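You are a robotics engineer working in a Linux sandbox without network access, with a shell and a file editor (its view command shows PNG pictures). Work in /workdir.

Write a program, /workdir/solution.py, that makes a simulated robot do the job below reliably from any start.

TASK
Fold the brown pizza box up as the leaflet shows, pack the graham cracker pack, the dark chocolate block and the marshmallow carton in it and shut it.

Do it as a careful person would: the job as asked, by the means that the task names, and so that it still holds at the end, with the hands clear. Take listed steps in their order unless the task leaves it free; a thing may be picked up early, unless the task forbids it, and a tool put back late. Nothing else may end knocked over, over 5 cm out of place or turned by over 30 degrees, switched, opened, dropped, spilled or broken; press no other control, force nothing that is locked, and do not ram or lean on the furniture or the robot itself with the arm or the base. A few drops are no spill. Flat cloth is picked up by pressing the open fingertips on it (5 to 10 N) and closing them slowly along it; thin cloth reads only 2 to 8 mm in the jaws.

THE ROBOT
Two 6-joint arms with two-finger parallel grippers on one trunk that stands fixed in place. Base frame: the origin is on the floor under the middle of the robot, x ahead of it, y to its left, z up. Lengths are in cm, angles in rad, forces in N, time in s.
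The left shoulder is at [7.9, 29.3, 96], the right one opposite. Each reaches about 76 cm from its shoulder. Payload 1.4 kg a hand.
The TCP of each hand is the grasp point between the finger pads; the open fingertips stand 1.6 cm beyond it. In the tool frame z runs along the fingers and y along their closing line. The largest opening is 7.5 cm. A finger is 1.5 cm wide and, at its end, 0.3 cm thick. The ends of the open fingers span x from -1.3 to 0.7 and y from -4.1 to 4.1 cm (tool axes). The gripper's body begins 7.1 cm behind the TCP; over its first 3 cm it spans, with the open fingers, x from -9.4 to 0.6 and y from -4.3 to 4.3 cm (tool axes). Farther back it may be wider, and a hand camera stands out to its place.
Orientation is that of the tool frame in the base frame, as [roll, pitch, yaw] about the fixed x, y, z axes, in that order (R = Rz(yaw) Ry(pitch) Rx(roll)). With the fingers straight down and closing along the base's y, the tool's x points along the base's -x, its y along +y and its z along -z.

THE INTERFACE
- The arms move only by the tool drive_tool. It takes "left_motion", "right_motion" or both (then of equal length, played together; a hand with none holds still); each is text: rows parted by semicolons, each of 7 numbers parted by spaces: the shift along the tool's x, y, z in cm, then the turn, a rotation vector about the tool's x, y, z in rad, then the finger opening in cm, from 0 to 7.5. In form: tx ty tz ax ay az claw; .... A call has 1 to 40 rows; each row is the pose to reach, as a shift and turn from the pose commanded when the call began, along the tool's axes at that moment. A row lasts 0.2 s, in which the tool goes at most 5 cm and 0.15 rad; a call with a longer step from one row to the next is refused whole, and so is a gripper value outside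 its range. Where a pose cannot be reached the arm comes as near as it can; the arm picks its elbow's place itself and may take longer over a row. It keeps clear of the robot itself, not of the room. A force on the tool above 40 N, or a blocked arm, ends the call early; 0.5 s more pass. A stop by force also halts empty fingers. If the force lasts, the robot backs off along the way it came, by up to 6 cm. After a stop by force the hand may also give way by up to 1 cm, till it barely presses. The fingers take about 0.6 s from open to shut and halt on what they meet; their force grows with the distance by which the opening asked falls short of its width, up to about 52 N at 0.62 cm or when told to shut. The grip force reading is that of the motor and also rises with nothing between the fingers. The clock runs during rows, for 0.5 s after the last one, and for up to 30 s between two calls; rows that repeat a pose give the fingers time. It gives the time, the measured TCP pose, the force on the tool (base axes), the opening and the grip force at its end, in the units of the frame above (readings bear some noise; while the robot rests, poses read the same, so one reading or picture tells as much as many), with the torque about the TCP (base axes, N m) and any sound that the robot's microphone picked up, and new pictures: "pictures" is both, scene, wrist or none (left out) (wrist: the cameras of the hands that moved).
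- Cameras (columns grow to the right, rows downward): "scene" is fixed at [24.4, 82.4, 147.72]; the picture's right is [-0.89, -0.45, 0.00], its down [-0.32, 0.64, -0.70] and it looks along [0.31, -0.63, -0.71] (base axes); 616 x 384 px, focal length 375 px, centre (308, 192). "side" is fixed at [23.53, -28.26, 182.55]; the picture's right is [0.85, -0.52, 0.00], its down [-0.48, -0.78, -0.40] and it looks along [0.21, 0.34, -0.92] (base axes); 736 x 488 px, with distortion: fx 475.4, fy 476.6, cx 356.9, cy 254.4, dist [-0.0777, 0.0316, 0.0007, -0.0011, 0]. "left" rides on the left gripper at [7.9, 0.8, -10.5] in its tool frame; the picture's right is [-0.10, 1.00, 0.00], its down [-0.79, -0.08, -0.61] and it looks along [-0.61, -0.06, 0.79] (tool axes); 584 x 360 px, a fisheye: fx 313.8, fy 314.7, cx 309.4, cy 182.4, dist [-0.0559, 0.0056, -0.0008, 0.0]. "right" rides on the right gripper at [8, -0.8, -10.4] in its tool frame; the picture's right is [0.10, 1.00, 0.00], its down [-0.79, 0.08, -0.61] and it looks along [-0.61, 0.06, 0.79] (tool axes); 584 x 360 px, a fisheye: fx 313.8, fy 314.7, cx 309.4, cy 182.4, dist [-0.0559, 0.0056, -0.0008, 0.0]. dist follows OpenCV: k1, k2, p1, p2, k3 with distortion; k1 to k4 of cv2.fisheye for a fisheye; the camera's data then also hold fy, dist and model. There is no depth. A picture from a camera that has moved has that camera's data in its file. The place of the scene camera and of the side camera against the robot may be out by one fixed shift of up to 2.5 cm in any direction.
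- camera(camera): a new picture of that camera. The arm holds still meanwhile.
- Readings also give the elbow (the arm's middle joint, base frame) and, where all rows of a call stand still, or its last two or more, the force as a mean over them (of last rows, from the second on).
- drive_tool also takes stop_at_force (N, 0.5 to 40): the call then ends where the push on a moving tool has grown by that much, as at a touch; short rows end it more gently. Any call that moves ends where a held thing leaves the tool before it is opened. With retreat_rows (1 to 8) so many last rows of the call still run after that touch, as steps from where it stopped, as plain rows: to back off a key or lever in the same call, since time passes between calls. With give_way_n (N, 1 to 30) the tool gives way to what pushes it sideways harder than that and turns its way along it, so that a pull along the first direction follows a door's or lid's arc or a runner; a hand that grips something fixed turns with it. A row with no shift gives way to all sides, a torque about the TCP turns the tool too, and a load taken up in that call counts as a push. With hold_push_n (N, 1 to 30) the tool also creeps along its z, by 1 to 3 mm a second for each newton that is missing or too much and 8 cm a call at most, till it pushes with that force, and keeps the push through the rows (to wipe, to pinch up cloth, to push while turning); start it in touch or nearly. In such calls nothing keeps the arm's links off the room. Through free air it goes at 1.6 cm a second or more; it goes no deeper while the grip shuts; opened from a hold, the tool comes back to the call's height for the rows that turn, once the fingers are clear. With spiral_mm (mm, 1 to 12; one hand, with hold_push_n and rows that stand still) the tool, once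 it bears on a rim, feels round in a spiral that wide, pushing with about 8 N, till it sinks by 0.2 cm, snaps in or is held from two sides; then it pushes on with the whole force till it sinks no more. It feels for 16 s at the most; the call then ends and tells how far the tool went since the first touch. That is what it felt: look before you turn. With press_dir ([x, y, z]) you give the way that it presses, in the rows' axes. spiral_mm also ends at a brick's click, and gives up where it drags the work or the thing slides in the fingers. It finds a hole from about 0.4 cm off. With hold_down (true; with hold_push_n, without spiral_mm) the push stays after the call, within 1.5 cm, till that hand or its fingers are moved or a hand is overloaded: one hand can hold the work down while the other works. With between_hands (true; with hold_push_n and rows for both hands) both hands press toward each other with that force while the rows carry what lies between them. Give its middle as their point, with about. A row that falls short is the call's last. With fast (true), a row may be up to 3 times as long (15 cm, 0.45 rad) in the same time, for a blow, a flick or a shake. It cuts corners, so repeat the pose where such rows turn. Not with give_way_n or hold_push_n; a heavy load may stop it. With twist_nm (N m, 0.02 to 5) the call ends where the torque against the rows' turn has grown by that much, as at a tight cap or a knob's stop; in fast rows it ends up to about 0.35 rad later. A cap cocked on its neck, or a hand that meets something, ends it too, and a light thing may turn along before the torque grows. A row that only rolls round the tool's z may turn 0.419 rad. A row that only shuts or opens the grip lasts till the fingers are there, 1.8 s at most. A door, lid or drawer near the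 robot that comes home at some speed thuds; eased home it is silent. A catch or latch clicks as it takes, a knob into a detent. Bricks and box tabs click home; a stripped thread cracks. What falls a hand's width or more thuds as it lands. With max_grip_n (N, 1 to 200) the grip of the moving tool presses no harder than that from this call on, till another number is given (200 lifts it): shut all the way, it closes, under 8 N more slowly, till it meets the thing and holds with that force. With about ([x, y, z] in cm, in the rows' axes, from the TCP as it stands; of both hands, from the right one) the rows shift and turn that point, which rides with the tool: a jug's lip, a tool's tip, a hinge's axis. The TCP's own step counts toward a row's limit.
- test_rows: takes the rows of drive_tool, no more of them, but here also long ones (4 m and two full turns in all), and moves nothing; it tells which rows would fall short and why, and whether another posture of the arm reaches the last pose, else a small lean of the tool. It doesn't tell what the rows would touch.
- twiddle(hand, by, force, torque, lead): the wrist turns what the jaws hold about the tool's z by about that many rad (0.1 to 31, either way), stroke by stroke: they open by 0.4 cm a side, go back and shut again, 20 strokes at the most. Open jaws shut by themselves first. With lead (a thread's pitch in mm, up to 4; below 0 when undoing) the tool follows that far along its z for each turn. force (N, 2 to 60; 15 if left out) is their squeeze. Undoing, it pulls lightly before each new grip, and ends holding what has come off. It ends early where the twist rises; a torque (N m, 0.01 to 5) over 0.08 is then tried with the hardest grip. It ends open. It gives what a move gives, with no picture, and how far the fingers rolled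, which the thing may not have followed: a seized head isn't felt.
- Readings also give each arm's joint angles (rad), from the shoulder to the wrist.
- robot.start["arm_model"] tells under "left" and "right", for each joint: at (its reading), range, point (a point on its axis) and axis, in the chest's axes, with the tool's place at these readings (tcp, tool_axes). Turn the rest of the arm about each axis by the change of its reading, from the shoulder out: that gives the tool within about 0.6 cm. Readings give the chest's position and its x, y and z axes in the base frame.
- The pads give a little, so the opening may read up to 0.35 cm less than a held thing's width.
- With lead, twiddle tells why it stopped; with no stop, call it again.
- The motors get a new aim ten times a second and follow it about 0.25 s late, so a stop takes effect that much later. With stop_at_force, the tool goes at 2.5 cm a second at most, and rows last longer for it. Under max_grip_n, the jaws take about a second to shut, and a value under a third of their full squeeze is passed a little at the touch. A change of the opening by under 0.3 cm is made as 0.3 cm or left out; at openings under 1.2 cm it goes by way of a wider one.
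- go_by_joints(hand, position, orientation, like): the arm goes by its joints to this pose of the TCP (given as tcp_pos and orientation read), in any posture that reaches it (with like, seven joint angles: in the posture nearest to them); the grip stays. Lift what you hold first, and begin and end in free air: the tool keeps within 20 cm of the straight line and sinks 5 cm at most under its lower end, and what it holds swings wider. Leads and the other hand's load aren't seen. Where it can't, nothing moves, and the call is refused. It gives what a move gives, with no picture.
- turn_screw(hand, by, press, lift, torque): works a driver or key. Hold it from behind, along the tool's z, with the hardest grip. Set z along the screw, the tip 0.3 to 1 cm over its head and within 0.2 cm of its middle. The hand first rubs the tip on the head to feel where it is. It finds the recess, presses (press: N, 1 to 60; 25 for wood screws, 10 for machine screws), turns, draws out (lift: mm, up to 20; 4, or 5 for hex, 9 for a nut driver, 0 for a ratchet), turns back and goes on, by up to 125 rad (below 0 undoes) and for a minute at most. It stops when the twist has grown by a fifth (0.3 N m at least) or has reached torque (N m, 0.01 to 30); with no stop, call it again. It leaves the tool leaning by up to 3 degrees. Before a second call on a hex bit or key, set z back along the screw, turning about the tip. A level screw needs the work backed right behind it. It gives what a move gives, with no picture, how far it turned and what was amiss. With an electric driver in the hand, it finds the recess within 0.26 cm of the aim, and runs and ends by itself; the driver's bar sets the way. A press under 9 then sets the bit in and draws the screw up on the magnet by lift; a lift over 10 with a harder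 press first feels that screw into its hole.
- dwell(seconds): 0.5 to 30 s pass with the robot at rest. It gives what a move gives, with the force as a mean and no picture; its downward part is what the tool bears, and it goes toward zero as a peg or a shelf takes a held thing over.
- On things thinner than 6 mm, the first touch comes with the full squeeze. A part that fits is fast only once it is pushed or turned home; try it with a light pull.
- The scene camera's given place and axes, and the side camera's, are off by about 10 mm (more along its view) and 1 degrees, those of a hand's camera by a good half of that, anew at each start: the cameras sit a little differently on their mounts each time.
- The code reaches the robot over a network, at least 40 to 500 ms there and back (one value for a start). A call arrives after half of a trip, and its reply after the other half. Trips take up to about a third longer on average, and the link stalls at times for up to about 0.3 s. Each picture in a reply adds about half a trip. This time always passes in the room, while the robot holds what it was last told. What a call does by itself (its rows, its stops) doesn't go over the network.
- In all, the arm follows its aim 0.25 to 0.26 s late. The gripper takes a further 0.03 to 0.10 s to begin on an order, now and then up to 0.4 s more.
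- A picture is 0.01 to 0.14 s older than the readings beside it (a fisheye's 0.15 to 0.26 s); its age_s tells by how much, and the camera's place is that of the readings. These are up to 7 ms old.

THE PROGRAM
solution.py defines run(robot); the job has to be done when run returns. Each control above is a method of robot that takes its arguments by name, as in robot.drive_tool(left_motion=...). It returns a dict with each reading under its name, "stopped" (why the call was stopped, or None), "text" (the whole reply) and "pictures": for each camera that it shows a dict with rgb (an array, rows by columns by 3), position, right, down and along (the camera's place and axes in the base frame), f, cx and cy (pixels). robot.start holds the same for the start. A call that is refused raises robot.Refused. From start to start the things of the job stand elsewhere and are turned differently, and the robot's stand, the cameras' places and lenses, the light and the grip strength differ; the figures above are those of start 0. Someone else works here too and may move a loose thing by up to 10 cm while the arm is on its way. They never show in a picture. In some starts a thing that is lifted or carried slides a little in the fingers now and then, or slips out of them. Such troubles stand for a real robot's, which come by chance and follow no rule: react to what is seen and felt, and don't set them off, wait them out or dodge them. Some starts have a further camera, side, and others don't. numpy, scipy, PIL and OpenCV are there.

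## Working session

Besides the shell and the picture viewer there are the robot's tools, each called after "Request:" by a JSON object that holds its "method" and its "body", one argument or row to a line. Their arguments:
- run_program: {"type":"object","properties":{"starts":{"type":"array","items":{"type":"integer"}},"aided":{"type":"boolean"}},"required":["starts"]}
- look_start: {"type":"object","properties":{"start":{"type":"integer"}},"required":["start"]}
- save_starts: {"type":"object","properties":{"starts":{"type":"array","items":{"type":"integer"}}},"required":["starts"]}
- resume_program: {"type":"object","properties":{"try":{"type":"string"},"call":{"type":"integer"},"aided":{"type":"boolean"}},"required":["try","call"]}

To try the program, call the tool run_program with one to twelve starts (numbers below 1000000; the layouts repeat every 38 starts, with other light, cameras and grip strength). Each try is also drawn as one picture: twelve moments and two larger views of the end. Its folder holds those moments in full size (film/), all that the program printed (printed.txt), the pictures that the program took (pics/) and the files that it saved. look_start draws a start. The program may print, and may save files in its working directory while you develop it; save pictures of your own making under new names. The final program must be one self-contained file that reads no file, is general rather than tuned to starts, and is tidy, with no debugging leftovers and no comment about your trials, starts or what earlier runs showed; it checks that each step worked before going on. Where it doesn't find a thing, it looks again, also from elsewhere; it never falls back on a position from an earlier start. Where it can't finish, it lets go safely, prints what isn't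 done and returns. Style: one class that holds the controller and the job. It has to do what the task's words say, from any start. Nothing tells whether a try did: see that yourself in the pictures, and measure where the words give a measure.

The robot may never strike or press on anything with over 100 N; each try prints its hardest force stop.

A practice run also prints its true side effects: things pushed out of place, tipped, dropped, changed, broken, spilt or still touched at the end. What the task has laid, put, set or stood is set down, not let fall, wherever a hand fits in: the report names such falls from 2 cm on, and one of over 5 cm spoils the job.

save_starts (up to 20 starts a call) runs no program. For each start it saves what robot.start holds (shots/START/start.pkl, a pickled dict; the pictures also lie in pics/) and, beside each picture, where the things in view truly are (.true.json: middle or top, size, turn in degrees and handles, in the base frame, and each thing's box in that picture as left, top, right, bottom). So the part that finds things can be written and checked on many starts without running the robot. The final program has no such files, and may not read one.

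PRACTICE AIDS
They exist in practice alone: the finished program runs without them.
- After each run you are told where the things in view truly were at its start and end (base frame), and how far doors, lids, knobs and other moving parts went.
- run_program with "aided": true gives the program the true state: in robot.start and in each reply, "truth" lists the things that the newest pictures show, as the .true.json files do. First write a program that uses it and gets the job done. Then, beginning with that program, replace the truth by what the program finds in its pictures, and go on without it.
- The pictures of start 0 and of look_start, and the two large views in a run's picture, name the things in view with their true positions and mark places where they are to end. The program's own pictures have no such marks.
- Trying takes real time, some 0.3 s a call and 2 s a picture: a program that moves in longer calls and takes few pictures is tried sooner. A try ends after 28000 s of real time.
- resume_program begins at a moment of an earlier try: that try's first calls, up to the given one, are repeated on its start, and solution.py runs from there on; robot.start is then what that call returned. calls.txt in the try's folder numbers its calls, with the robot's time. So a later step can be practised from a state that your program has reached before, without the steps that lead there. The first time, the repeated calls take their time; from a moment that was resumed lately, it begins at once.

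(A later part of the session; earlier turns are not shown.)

```bash
cd /workdir; ls; ls src dev; wc -l src/*.py dev/*.py; cat solution.py
```

```text
dev
pics
runs
shots
solution.py
src
start0
view
dev:
__pycache__
aid.py
build.sh
cal37.pkl
cam.py
exp.py
exp0.py
full.py
geom.py
kin.py
last.sh
lib.py
mont.py
pairs.pkl
rect.py
stiff.pkl
summ.py
sweep37.pkl
t1.py
t10.py
t11.py
t12.py
t13.py
t14.py
t15.py
t2.py
t20.py
t21.py
t22.py
t23.py
t24.py
t25.py
t26.py
t27.py
t28.py
t29.py
t3.py
t4.py
t5.py
t6.py
t7.py
t8.py
t9.py
vis.py
x37.pkl

src:
a_head.py
c_rig.py
e_fold.py
f_ears.py
g_front.py
h_lid.py
   295 src/a_head.py
   240 src/c_rig.py
   264 src/e_fold.py
    49 src/f_ears.py
    94 src/g_front.py
   116 src/h_lid.py
    54 dev/aid.py
    26 dev/cam.py
    50 dev/exp.py
    37 dev/exp0.py
  1058 dev/full.py
    19 dev/geom.py
    78 dev/kin.py
   100 dev/lib.py
    14 dev/mont.py
    28 dev/rect.py
    14 dev/summ.py
    10 dev/t1.py
    12 dev/t10.py
    42 dev/t11.py
    53 dev/t12.py
    10 dev/t13.py
    26 dev/t14.py
    22 dev/t15.py
    16 dev/t2.py
     8 dev/t20.py
    18 dev/t21.py
    16 dev/t22.py
    13 dev/t23.py
    33 dev/t24.py
    12 dev/t25.py
    14 dev/t26.py
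     4 dev/t27.py
    16 dev/t28.py
    22 dev/t29.py
    20 dev/t3.py
    16 dev/t4.py
    29 dev/t5.py
    18 dev/t6.py
    35 dev/t7.py
    37 dev/t8.py
    12 dev/t9.py
   116 dev/vis.py
  3166 total
import sys
sys.path.insert(0,'/workdir/dev')
from aid import *
def run(robot):
    b=Aid(robot,241,'064_start37');b.look();b.raise_lid()
    b.look();b.shift_box('near side',np.array([46,6,.62]))
    for n in('near wing','far wing','lid flap'):
        b.look();b.twist(n,20 if 'wing' in n else 5)
    b.park('left');b.park('right');b.shot()
```

```bash
cd /workdir; cat src/a_head.py
```

```text
"""Folds a pizza box from its flat blank, packs three snacks in it and shuts it.

Lengths are in cm, forces in N, creases in degrees. The box's frame has its origin on the table under the
middle of the base, y toward the lid, x toward the far side and z up.
"""
import cv2
import numpy as np
from scipy.ndimage import map_coordinates
from scipy.spatial.transform import Rotation

# ---------------------------------------------------------------- the robot

HANDS = ('left', 'right')
OTHER = {'left': 'right', 'right': 'left'}
SIGN = {'left': -1, 'right': 1}
CHEST = np.array([6., 0, 96])
UPPER, FORE, WRIST, FLANGE = 26.4, (24.5, 6.0), 7.4, (4.4, 0.0, 16.63)
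LOW = np.array([-2.58, -1.54, 0.035, -1.536, 0.035, -2.06])
HIGH = np.array([3.02, 2.06, 3.05, 1.536, 3.107, 2.06])
STIFF = np.array([80., 80, 80, 10, 10, 10])
FLEX = .1
MOST_LAG = 11.8
TOOL = np.array([[0., 0, 1], [0, 1, 0], [-1, 0, 0]])
TIP = np.array([-.05, 0, 1.6])
X, Y, Z = np.eye(3)
DOWN = np.diag([1., -1, -1])


def turn(axis, angle):
    """Rotation matrices about a coordinate axis."""
    c, s = np.cos(angle), np.sin(angle)
    i, j = (axis + 1) % 3, (axis + 2) % 3
    R = np.zeros(np.shape(angle) + (3, 3))
    R[..., axis, axis] = 1
    R[..., i, i], R[..., j, j], R[..., j, i], R[..., i, j] = c, c, s, -s
    return R


def rotation(vector):
    vector = np.array(vector, float)
    return Rotation.from_rotvec(vector.reshape(-1, 3)).as_matrix().reshape(vector.shape + (3,))


def rotvec(R):
    return Rotation.from_matrix(np.reshape(R, (-1, 3, 3))).as_rotvec().reshape(np.shape(R)[:-1])


def apply(R, v):
    return (R @ np.asarray(v, float)[..., None])[..., 0]


def length(v):
    return np.linalg.norm(v, axis=-1)


def unit(v):
    return v / (length(v)[..., None] + 1e-12)


def grid(*values):
    """All combinations of the values, one flat array for each."""
    return [a.ravel().astype(float) for a in np.meshgrid(*values, indexing='ij')]


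def leaning(lean, toward, camera):
    """Axes of a hand that points down, its camera at one bearing, and is then leaned toward another."""
    lean, toward, camera = np.radians(np.broadcast_arrays(lean, toward, camera))
    return turn(2, toward) @ turn(1, lean) @ turn(2, camera - toward) @ DOWN


def chain(hand, q):
    """TCP, tool axes, and each joint's origin and axis."""
    s = SIGN[hand]
    R0 = turn(2, s * q[..., 0])
    R1 = R0 @ turn(1, q[..., 1])
    R2 = R1 @ turn(1, q[..., 2] - np.pi / 2)
    R3 = R2 @ turn(1, q[..., 3])
    R = R3 @ turn(2, s * (np.pi / 2 - q[..., 4])) @ turn(0, s * q[..., 5]) @ TOOL
    shoulder = CHEST - 30 * s * Y + 2 * R0[..., 0]
    elbow = shoulder + UPPER * R1[..., 2]
    wrist = elbow + FORE[0] * R2[..., 0] + FORE[1] * R2[..., 2]
    flange = wrist + WRIST * R3[..., 0]
    origins = np.stack([shoulder - 2 * R0[..., 0], shoulder, elbow, wrist, flange, flange], -2)
    axes = np.stack([s * R0[..., 2], R0[..., 1], R0[..., 1], R0[..., 1], -s * R3[..., 2], s * R[..., 2]], -2)
    return flange + apply(R, FLANGE), R, origins, axes


def inverse(hand, p, R):
    """Joint angles of a pose; beyond the reach, the elbow's angle falls far below its range."""
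    s = SIGN[hand]
    w = p - apply(R, FLANGE) - CHEST + 30 * s * Y
    swing = np.arctan2(w[..., 1], w[..., 0])
    M = turn(2, -swing) @ R @ TOOL.T
    pitch = np.arctan2(-M[..., 2, 0], M[..., 0, 0])
    yaw = np.arcsin(np.clip(M[..., 1, 0], -1, 1))
    roll = np.arctan2(-M[..., 1, 2], M[..., 1, 1])
    out = np.hypot(w[..., 0], w[..., 1]) - 2 - WRIST * np.cos(pitch)
    up = w[..., 2] + WRIST * np.sin(pitch)
    fore = np.hypot(*FORE)
    c = (out ** 2 + up ** 2 - UPPER ** 2 - fore ** 2) / (2 * UPPER * fore)
    bend = np.arccos(np.clip(c, -1, 1))
    shoulder = np.arctan2(out, up) - np.arctan2(fore * np.sin(bend), UPPER + fore * np.cos(bend))
    elbow = bend + np.arctan2(FORE[1], FORE[0])
    wrist = pitch - shoulder - elbow + np.pi / 2
    return np.stack([s * swing, shoulder, np.where(c < 1, elbow, -c), wrist, np.pi / 2 - s * yaw, s * roll], -1)


def slack(q):
    """How far the joints are from their ends; a nearly straight elbow counts as an end."""
    return np.minimum(np.minimum(q - LOW, HIGH - q).min(-1), .5 * (q[..., 2] - .45))


def finger_section(depth):
    """Least x, greatest x and thickness of a finger, so far behind its tip."""
    return -.8 - .78 * depth, .7 + 0 * depth, np.minimum(.3 + .23 * depth, 1.4)


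def finger_balls():
    balls = []
    for depth, count in ((.3, 2), (1.2, 3), (2.4, 3), (3.8, 3), (5.4, 4), (7.2, 4)):
        low, high, thick = finger_section(depth)
        r = thick / 2 + .1
        balls += [(x, side * thick / 2, 1.6 - depth, r) for x in np.linspace(low + r, high - r, count) for side in (-1, 1)]
    return np.array(balls)


FINGERS = finger_balls()
PALM = np.array([(x, y, -9, 2.1) for x in (-7.4, -4.4, -1.4) for y in (-2.4, 2.4)] + [(-8.6, y, -6.4, 1.2) for y in (-4.6, 4.6)]
                + [(-4.4, 0, -13, 3.3), (3.5, 0, -12, 1.3), (8.7, 0, -12, 2.2)])
# balls round the links: how many joints lie before the link, the place in its frame, the radius
LINKS = np.array([(2, 0, 0, 13.2, 4.6), (2, 0, 0, 19.8, 4.6), (2, 0, -.5, 26.4, 5.2)] + [(3, x, 0, z, 4.1) for x, z in ((6, 4), (12, 6), (19, 5.6), (25, 6))]
                 + [(4, 1.8, 0, 1, 4.5), (4, 5, 0, 7.3, 3.3), (4, 8.5, 0, 7.3, 3.4), (4, 7.4, 0, 2.5, 3.2), (4, 7.4, 0, -1, 3.4)])
RADII = np.r_[FINGERS[:, 3], PALM[:, 3], LINKS[:, 4]]
IS_FINGER = np.arange(len(RADII)) < len(FINGERS)
IS_ROOT = np.flatnonzero(FINGERS[:, 2] < -3)


def arm_balls(hand, q, gap):
    """Middles of the balls, with RADII, that wrap the fingers, the hand and the arm."""
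    p, R, origins, _ = chain(hand, q)
    joint = LINKS[:, 0].astype(int) - 1
    pitches = (np.cumsum(q[..., 1:4], -1) - [0, np.pi / 2, np.pi / 2])[..., joint - 1]
    links = origins[..., joint, :] + apply(turn(1, pitches), LINKS[:, 1:4]) @ turn(2, -SIGN[hand] * q[..., 0])
    spread = np.r_[np.sign(FINGERS[:, 1]), np.zeros(len(PALM))][:, None] * Y / 2
    local = np.r_[FINGERS, PALM][:, :3] + np.asarray(gap, float)[..., None, None] * spread
    return np.concatenate([p[..., None, :] + local @ np.swapaxes(R, -1, -2), links], -2)


def distance_to_block(points, block):
    middle, R, half = block
    d = np.abs((points - middle) @ R) - half
    return length(np.maximum(d, 0)) + np.minimum(d.max(-1), 0)


TRUNK = [(np.array([0, 0, 87.]), np.eye(3), np.array([16, 45, 2.5])), (np.array([-6, 0, 100.]), np.eye(3), np.array([8, 8, 60.]))]

# ---------------------------------------------------------------- the blank

CARD = .3


def mirrored(outline, x=1, y=1):
    return (np.array(outline) * [x, y])[::x * y]


def rectangle(half_width, start, end):
    return np.array([(-half_width, start), (half_width, start), (half_width, end), (-half_width, end)])


SIDE = [(8.65, -8.82), (14.15, -8.82), (14.15, 8.82), (8.65, 8.82)]
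EAR = [(8.95, 8.82), (14.0, 8.82), (14.0, 12.9), (13.1, 14.7), (8.95, 14.7)]
WING = [(8.17, 15.3), (9.3, 15.75), (10.9, 17.1), (12.2, 18.9), (12.95, 20.6), (12.95, 29.7), (8.17, 31.4)]
# name: parent, the way from its crease to its free edge, the crease's place along that way, outline; all lying flat
PANELS = {
    'base': (None, Y, 0, rectangle(8.65, -9.15, 9.15)),
    'near side': ('base', -X, 8.65, mirrored(SIDE, x=-1)),
    'far side': ('base', X, 8.65, mirrored(SIDE)),
    'near front ear': ('near side', -Y, 8.82, mirrored(EAR, -1, -1)),
    'far front ear': ('far side', -Y, 8.82, mirrored(EAR, y=-1)),
    'near back ear': ('near side', Y, 8.82, mirrored(EAR, x=-1)),
    'far back ear': ('far side', Y, 8.82, mirrored(EAR)),
    'front wall': ('base', -Y, 9.15, rectangle(8.75, -14.66, -9.15)),
    'wall top': ('front wall', -Y, 14.66, rectangle(8.3, -15.34, -14.66)),
    'inner wall': ('wall top', -Y, 15.34, rectangle(8.25, -20.8, -15.34)),
    'back wall': ('base', Y, 9.16, rectangle(8.75, 9.16, 14.67)),
    'lid': ('back wall', Y, 14.67, rectangle(8.3, 14.67, 32)),
    'near wing': ('lid', -X, 8.17, mirrored(WING, x=-1)),
    'far wing': ('lid', X, 8.17, mirrored(WING)),
    'lid flap': ('lid', Y, 32, np.array([(-7.7, 32), (7.7, 32), (6.6, 36.8), (-6.6, 36.8)]))}


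def panel_frames(folds):
    """For each panel, R and t that take a point of its middle plane, as it lay flat, to the box's frame."""
    frames = {}
    for name, (parent, out, crease, _) in PANELS.items():
        if parent is None:
            frames[name] = np.eye(3), CARD / 2 * Z
            continue
        R = rotation(np.cross(out, Z) * np.radians(folds[name]))
        Rp, tp = frames[parent]
        frames[name] = Rp @ R, tp + Rp @ (crease * (out - R @ out))
    return frames


def width_of(name):
    _, out, crease, outline = PANELS[name]
    return (outline @ out[:2]).max() - crease


def hinge_of(name, place=0.):
    """A point on a flap's crease in the flat blank, so far from the middle of its free edge."""
    _, out, crease, outline = PANELS[name]
    along = np.cross(Z, out)
    edge = outline[outline @ out[:2] > crease + width_of(name) - .01]
    return crease * out + np.multiply.outer(edge.mean(0) @ along[:2] + place, along) + CARD / 2 * Z


def pinching(name, states, point, bearing, finger):
    """Fingertip places and axes, for each state (second axis), of hands (first axis) that pinch a panel.

    The fingertips are at a point of the flat blank and come from a bearing in its plane.
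    """
    R, t = map(np.array, zip(*(panel_frames(folds)[name] for folds in states)))
    flat = turn(2, np.radians(bearing)) @ turn(1, np.pi / 2) @ turn(2, finger * np.pi / 2) @ DOWN
    return apply(R, np.asarray(point, float)[..., None, :]) + t, R @ flat[..., None, :, :]


def outside(outline, points):
    """How far points lie outside a convex outline; below zero within it."""
    along = np.roll(outline, -1, 0) - outline
    normals = unit(np.c_[along[:, 1], -along[:, 0]])
    return (points[..., :2] @ normals.T - (outline * normals).sum(1)).max(-1)


def finger_rims(gap, finger, depth):
    """Points on the long edges of both fingers, or of the one on that side, from the middle of the tip."""
    low, high, thick = finger_section(depth)
    return np.concatenate([np.c_[x, side * (gap / 2 + y), 1.6 - depth] for x in (low, high) for y in (0 * thick, thick)
                           for side in ((finger,) if finger else (-1, 1))]) - TIP - finger * gap / 2 * Y


def just_touching(name, folds, tip, R, gap, away, finger=0):
    """Shifts fingertips along `away` to where the fingers (both, or the one on that side) just touch a panel."""
    rims = finger_rims(gap, finger, np.arange(0, 6, .12))
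    Rp, tp = panel_frames(folds)[name]
    shifts = np.arange(4, -2, -.05)
    points = (tip + rims @ R.T + shifts[:, None, None] * away - tp) @ Rp
    hit = ((np.abs(points[..., 2]) < CARD / 2 + .03) & (outside(PANELS[name][3], points) < 0)).any(1)
    return tip + away * (shifts[hit.argmax()] if hit.any() else 0)


class Trouble(Exception):
    """A step that cannot be done as planned."""


LID = 'back wall', 'lid', 'lid flap'
LIFT_GAP, EAR_GAP, HOOK_GAP = 5., 4., 1.6
# how far from its edge the inner finger stands while a flap is squeezed, and how far the hand then rolls
SQUEEZES = {'near side': (6.7, 28), 'far side': (6.7, 28), 'inner wall': (5.6, 34), 'near wing': (6, 30), 'far wing': (6, 30), 'lid flap': (6, 30)}
PARKED = np.array([-.45, -.1, 1.75, 1.3, 1.57, -.45])


def pad(gap, finger):
    """The middle of the inner edge of one fingertip, in the tool's frame."""
    return TIP + (np.asarray(finger) * gap / 2)[..., None] * Y


def straddling(out, skew, roll, pitch, finger):
    """Axes of a hand with one finger on the side `out`: turned about the vertical, leaned outward, then toward its camera."""
    bearing = np.arctan2(out[1], out[0]) + np.radians(skew) + finger * np.pi / 2
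    return turn(2, bearing) @ turn(0, finger * np.radians(roll)) @ turn(1, np.radians(pitch)) @ DOWN


def lowest(R, gap=0, finger=0):
    """How far the lowest corner of the shut fingertips, or of one finger, lies under their middle."""
    return -(finger_rims(gap, finger, np.zeros(1)) @ R[2]).min()


def poor_catch(R, out):
    """A cost for a finger's pad that would ride over a flat edge, or hang over it, rather than catch it."""
    rims = np.array([(x, 0, -depth) for depth in (0, 4.) for x in finger_section(depth)[:2]]) @ np.swapaxes(R, -1, -2)
    lead, height = -(rims @ out), rims[..., 2]
    low = height[:, :2].argmin(1)
    rows = np.arange(len(R))
    lead, height = lead - lead[rows, low][:, None], height - height[rows, low][:, None]
    blunt = np.where(height[rows, 1 - low] > .08, lead[rows, 1 - low] - .3 * height[rows, 1 - low], 0)
    overhang = (lead[:, 2:] / np.maximum(height[:, 2:], .1)).max(1)
    return (10 * np.maximum(blunt, 0)) ** 2 + (np.maximum(overhang, 0) / .2) ** 2



def overhang(R, way):
    """How far a finger's long edges lean that way, for each cm of height."""
    edges = np.array([(0, 0, -1), (-.78, 0, -1)]) @ np.swapaxes(R, -1, -2)
    return (edges @ way / np.maximum(edges[..., 2], .1)).max(-1)
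```

```bash
cd /workdir; cat src/c_rig.py
```

```text
class BoxJob:
    def __init__(self, robot):
        self.robot = robot
        self.readings = dict(robot.start)
        self.calibration = {hand: np.zeros(18) for hand in HANDS}
        self.box = np.zeros(3)
        self.table = 74.
        self.folds = dict.fromkeys(PANELS, 0.)
        self.things = {}
        self.aim = {}
        self.busy = set()
        self.heard = ''
        self.gap = {hand: min(7.5, self.readings[hand + '_finger_gap']) for hand in HANDS}

    # ------------------------------------------------------------ frames and readings

    def call(self, control, **arguments):
        try:
            reply = getattr(self.robot, control)(**arguments)
        except self.robot.Refused as refusal:
            raise Trouble(f'{control} was refused: {refusal}')
        self.readings.update(reply)
        self.heard += ' '.join(line for line in reply['text'].splitlines() if line.startswith('heard'))
        return reply

    def joints(self, hand):
        return np.delete(self.readings[hand + '_joint angles'], 2)

    def bent(self, hand):
        """The joints' readings, with what the gears give under the load behind the motors."""
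        q = self.joints(hand)
        return q - FLEX * (inverse(hand, *self.aim[hand]) - q) if hand in self.aim else q

    def read_pose(self, hand):
        R = Rotation.from_euler('xyz', self.readings[hand + '_orientation']).as_matrix()
        return np.array(self.readings[hand + '_tcp_pos']), R

    def box_frame(self):
        return np.r_[self.box[:2], self.table], turn(2, self.box[2])

    def mounting(self, hand):
        """R and t from the frame in which an arm is read to the room."""
        errors = self.calibration[hand]
        R = rotation(errors[9:12])
        return R, CHEST - R @ CHEST + errors[6:9]

    def tip(self, hand, at=TIP):
        """Where a point of the hand truly is, and the hand's axes, in the box's frame."""
        p, R = chain(hand, self.bent(hand) + self.calibration[hand][:6])[:2]
        (Rm, tm), (origin, Rb) = self.mounting(hand), self.box_frame()
        return (Rm @ (p + R @ at) + tm - origin) @ Rb, Rb.T @ Rm @ R

    def joints_for(self, hand, tips, R, at=TIP):
        """The readings with which a point of the hand is at these places of the box's frame."""
        (Rm, tm), (origin, Rb) = self.mounting(hand), self.box_frame()
        p = ((tips - apply(R, at)) @ Rb.T + origin - tm) @ Rm
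        return inverse(hand, p, Rm.T @ Rb @ R) - self.calibration[hand][:6]

    def yielding(self, hand, q, force, at=TIP):
        """How far the soft joints give way while a point of the hand pushes with a force."""
        p, R, origins, axes = chain(hand, q)
        levers = np.cross(axes, (p + apply(R, at))[..., None, :] - origins) / 100
        return apply(levers, apply(self.box_frame()[1], force)) * (1 + FLEX) / STIFF

    @staticmethod
    def bearable(hand, q, lead):
        """The share of a lead of the command over the joints that does not count as a blocked arm."""
        return np.minimum(1, MOST_LAG / (length(chain(hand, q + lead)[0] - chain(hand, q)[0]) + 1e-6))

    def leading(self, hand, q, lead):
        return q + lead * self.bearable(hand, q, lead)[..., None]

    # ------------------------------------------------------------ planning

    def balls(self, hand, q, gap):
        Rm, tm = self.mounting(hand)
        return (arm_balls(hand, q + self.calibration[hand][:6], gap) @ Rm.T + tm).astype(np.float32)

    def panel_blocks(self, folds):
        origin, Rb = self.box_frame()
        blocks = {}
        for name, (R, t) in panel_frames(folds).items():
            low, high = PANELS[name][3].min(0), PANELS[name][3].max(0)
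            middle = R @ np.r_[(low + high) / 2, 0] + t
            if middle[2] > .6:
                blocks[name] = origin + Rb @ middle, Rb @ R, np.r_[high - low, CARD] / 2
        return blocks

    def room(self, balls, folds=None, touching=(), yielding=()):
        """Free space around an arm, less what it should keep; the fingers may touch the table and what is named."""
        above = balls[..., 2] - RADII - self.table - .5
        least = np.minimum(above[..., ~IS_FINGER].min(-1), 2 * above[..., IS_ROOT].min(-1))
        for block in TRUNK:
            least = np.minimum(least, (distance_to_block(balls, block) - RADII)[..., :-len(LINKS)].min(-1) - 1)
            least = np.minimum(least, (distance_to_block(balls[..., -9:, :], block) - RADII[-9:]).min(-1))
        for name, block in {**self.things, **self.panel_blocks(folds or self.folds)}.items():
            free = distance_to_block(balls, block) - RADII - np.where(IS_FINGER, -.5, .5) + 3.5 * (name in yielding)
            least = np.minimum(least, (free[..., ~IS_FINGER] if name in touching else free).min(-1))
        return least

    @staticmethod
    def apart(a, b):
        """Free space between the balls of two arms, less what they should keep."""
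        squares = (a * a).sum(-1)[..., :, None] + (b * b).sum(-1)[..., None, :] - 2 * a @ np.swapaxes(b, -1, -2)
        keep = RADII + np.where(IS_FINGER, .4, 1)
        return (np.sqrt(np.maximum(squares, 0)) - keep[:, None] - keep).min((-1, -2))

    def postures(self, hand, tips, R, gap, cost=0., states=(None,), touching=(), force=(0, 0, 0), at=TIP, best=60, stepwise=False, yielding=()):
        """Ranks ways to hold the hand (first axis) on a path (second axis); gives their numbers, costs and balls.

        The hand keeps clear of the box in all the states, or stepwise in the one for each place of the path.
        """
        q = self.joints_for(hand, np.asarray(tips, float), R if R.ndim == 4 else R[:, None], at)
        lead = self.yielding(hand, q, force, at)
        share = self.bearable(hand, q, lead)
        margin = np.minimum(slack(q), slack(q + lead * share[..., None])).min(1)
        cost = cost + 25 * (1 - share.min(1)) ** 2 + 4 * np.maximum(0, 1 - margin / .2) ** 2 + np.where(margin < .03, 1e3, 0)
        kept = np.argsort(cost)[:500]
        kept = kept[cost[kept] < 1e3]
        if not len(kept):
            return kept, cost[kept], np.zeros((0, q.shape[1], len(RADII), 3))
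        balls = self.balls(hand, q[kept], gap)
        free = np.min([self.room(balls[:, k:k + 1] if stepwise else balls, folds, touching, yielding).min(1) for k, folds in enumerate(states)], 0)
        cost = cost[kept] + self.tightness(free, 2)
        order = np.argsort(cost)
        order = np.r_[order[:best // 2], order[best // 2::6]][:best]
        return kept[order], cost[order], balls[order]

    @staticmethod
    def tightness(free, ample):
        return 4 * np.maximum(0, 1 - free / ample) ** 2 + np.where(free < 0, 20, 0)

    def best_pair(self, first, second):
        """The cheapest two postures in which each arm goes its path clear of the other, that stands at its path's end."""
        if not len(first[0]) or not len(second[0]):
            return np.inf, None, None
        costs = np.array([cost + second[1] + self.tightness(np.minimum(self.apart(balls[None], second[2][:, -1:]).min(1),
                                                                       self.apart(balls[None, -1:], second[2]).min(1)), 3)
                          for cost, balls in zip(*first[1:])])
        i, j = np.unravel_index(costs.argmin(), costs.shape)
        return costs[i, j], first[0][i], second[0][j]

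    def route(self, hand, goal, gap):
        """Joint angles that lead through free air to the goal, or None."""
        start, other = self.joints(hand), OTHER[hand]
        still = self.balls(other, self.joints(other), self.gap[other])

        def free(q):
            balls = self.balls(hand, q, gap)
            return np.minimum(np.minimum(self.room(balls), self.apart(balls, still)), balls[..., 0, 2] - self.table - 1)

        def line(a, b):
            return np.linspace(a, b, 2 + int(np.abs(b - a).max() / .06))[1:]

        def passes(path):
            near = np.minimum(ends[0] + 4 * length(path - start), ends[1] + 4 * length(path - goal))
            return (free(path) > np.minimum(2, near) - .3).all()

        ends = free(np.array([start, goal]))
        if ends[1] < -.5:
            return None
        if passes(line(start, goal)):
            return line(start, goal)
        chance = np.random.default_rng(0)
        for spread in (.15, .3, .6):
            vias = start + chance.random((300, 1)) * (goal - start) + chance.normal(0, spread, (300, 6))
            vias = vias[(slack(vias) > .05) & (free(vias) > 3)]
            for via in vias[np.argsort(length(vias - start) + length(vias - goal))][:60]:
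                path = np.r_[line(start, via), line(via, goal)]
                if passes(path):
                    return path
        return None

    # ------------------------------------------------------------ moving

    def take_bearing(self, hand):
        """Makes the pose that the arm is commanded to known, by commanding one."""
        p, R = self.read_pose(hand)
        self.call('go_by_joints', hand=hand, position=[float(v) for v in p + .5 * Z], like=self.readings[hand + '_joint angles'],
                  orientation=self.readings[hand + '_orientation'])
        self.aim[hand] = p + .5 * Z, R

    def drive(self, hand, q, gaps, speed, **options):
        """Commands the poses of these joint angles, one after the other, at about `speed` cm a row."""
        (p0, R0), gap0, rows = self.aim.get(hand) or self.read_pose(hand), self.gap[hand], []
        for p, R, gap in zip(*chain(hand, q)[:2], np.broadcast_to(gaps, len(q))):
            swing = rotvec(R0.T @ R)
            count = int(max(length(p - p0) / speed, length(swing) / min(.14, speed / 15), min(4, abs(gap - gap0) / speed / 1.5))) + 1
            rows += [(p0 + t * (p - p0), R0 @ rotation(t * swing), gap and gap0 + t * (gap - gap0)) for t in np.arange(1, count + 1) / count]
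            p0, R0, gap0 = p, R, gap
        for first in range(0, len(rows), 40):
            part = rows[first:first + 40]
            known = hand in self.aim
            p0, R0 = self.aim.pop(hand, None) or self.read_pose(hand)
            text = '; '.join(' '.join(f'{v:.4f}' for v in (*(p - p0) @ R0, *rotvec(R0.T @ R), gap)) for p, R, gap in part)
            reply = self.call('drive_tool', **{hand + '_motion': text}, **options)
            self.gap[hand] = part[-1][2]
            if reply['stopped'] or 'out of reach' in reply['text']:
                raise Trouble(f'the {hand} arm stopped: {reply["stopped"] or "out of reach"}')
            if known:
                self.aim[hand] = part[-1][:2]

    def move(self, hand, tips, R, gap, force=(0, 0, 0), at=TIP, speed=3., **options):
        """Takes a point of the hand through places of the box's frame, pushing there with a force."""
        q = self.joints_for(hand, np.atleast_2d(np.array(tips, float)), R, at)
        if slack(q).min() < -.05:
            raise Trouble(f'the {hand} arm cannot reach')
        self.drive(hand, np.clip(self.leading(hand, q, self.yielding(hand, q, force, at)), LOW, HIGH), gap, speed, **options)

    def shove(self, hand, tips, R, gap, at, forces, frames, limits, speed=.8):
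        """Pushes through places one at a time, learning from each miss what more force it takes, in turning frames."""
        learnt = np.zeros(3)
        for tip, axes, force, frame, limit in zip(tips, np.broadcast_to(R, (len(tips), 3, 3)), forces, frames, np.array(limits)):
            for _ in range(3):
                learnt = np.clip(learnt, -limit, limit)
                self.move(hand, tip, axes, gap, force + frame @ learnt, at, speed)
                self.talk and self.rep(hand, '%s %s' % (tip.round(1), (force + frame @ learnt).round(1)), at)
                give = self.yielding(hand, self.joints(hand), np.eye(3), at)
                miss = tip - self.tip(hand, at)[0]
                learnt = learnt + .8 * np.linalg.solve(100 / (1 + FLEX) * (give * STIFF) @ give.T, miss) @ frame
                if miss @ frame[:, 2] < 1.2:
                    break
        return force + frame @ np.clip(learnt, -limit, limit)

    def travel(self, hand, goal, gap):
        """Goes through free air to these joint angles; the other arm makes way if it has to."""
        if hand not in self.aim:
            self.take_bearing(hand)
        path = self.route(hand, goal, max(gap, self.gap[hand]))
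        if path is None and OTHER[hand] not in self.busy and length(goal - PARKED) > .01:
            self.park(OTHER[hand])
            path = self.route(hand, goal, max(gap, self.gap[hand]))
        if path is None:
            raise Trouble(f'no free way for the {hand} arm')
        self.drive(hand, path[(len(path) - 1) % 2::2], gap, 4.8)

    def park(self, hand):
        if length(self.joints(hand) - PARKED) > .2:
            self.travel(hand, PARKED, self.gap[hand])
```

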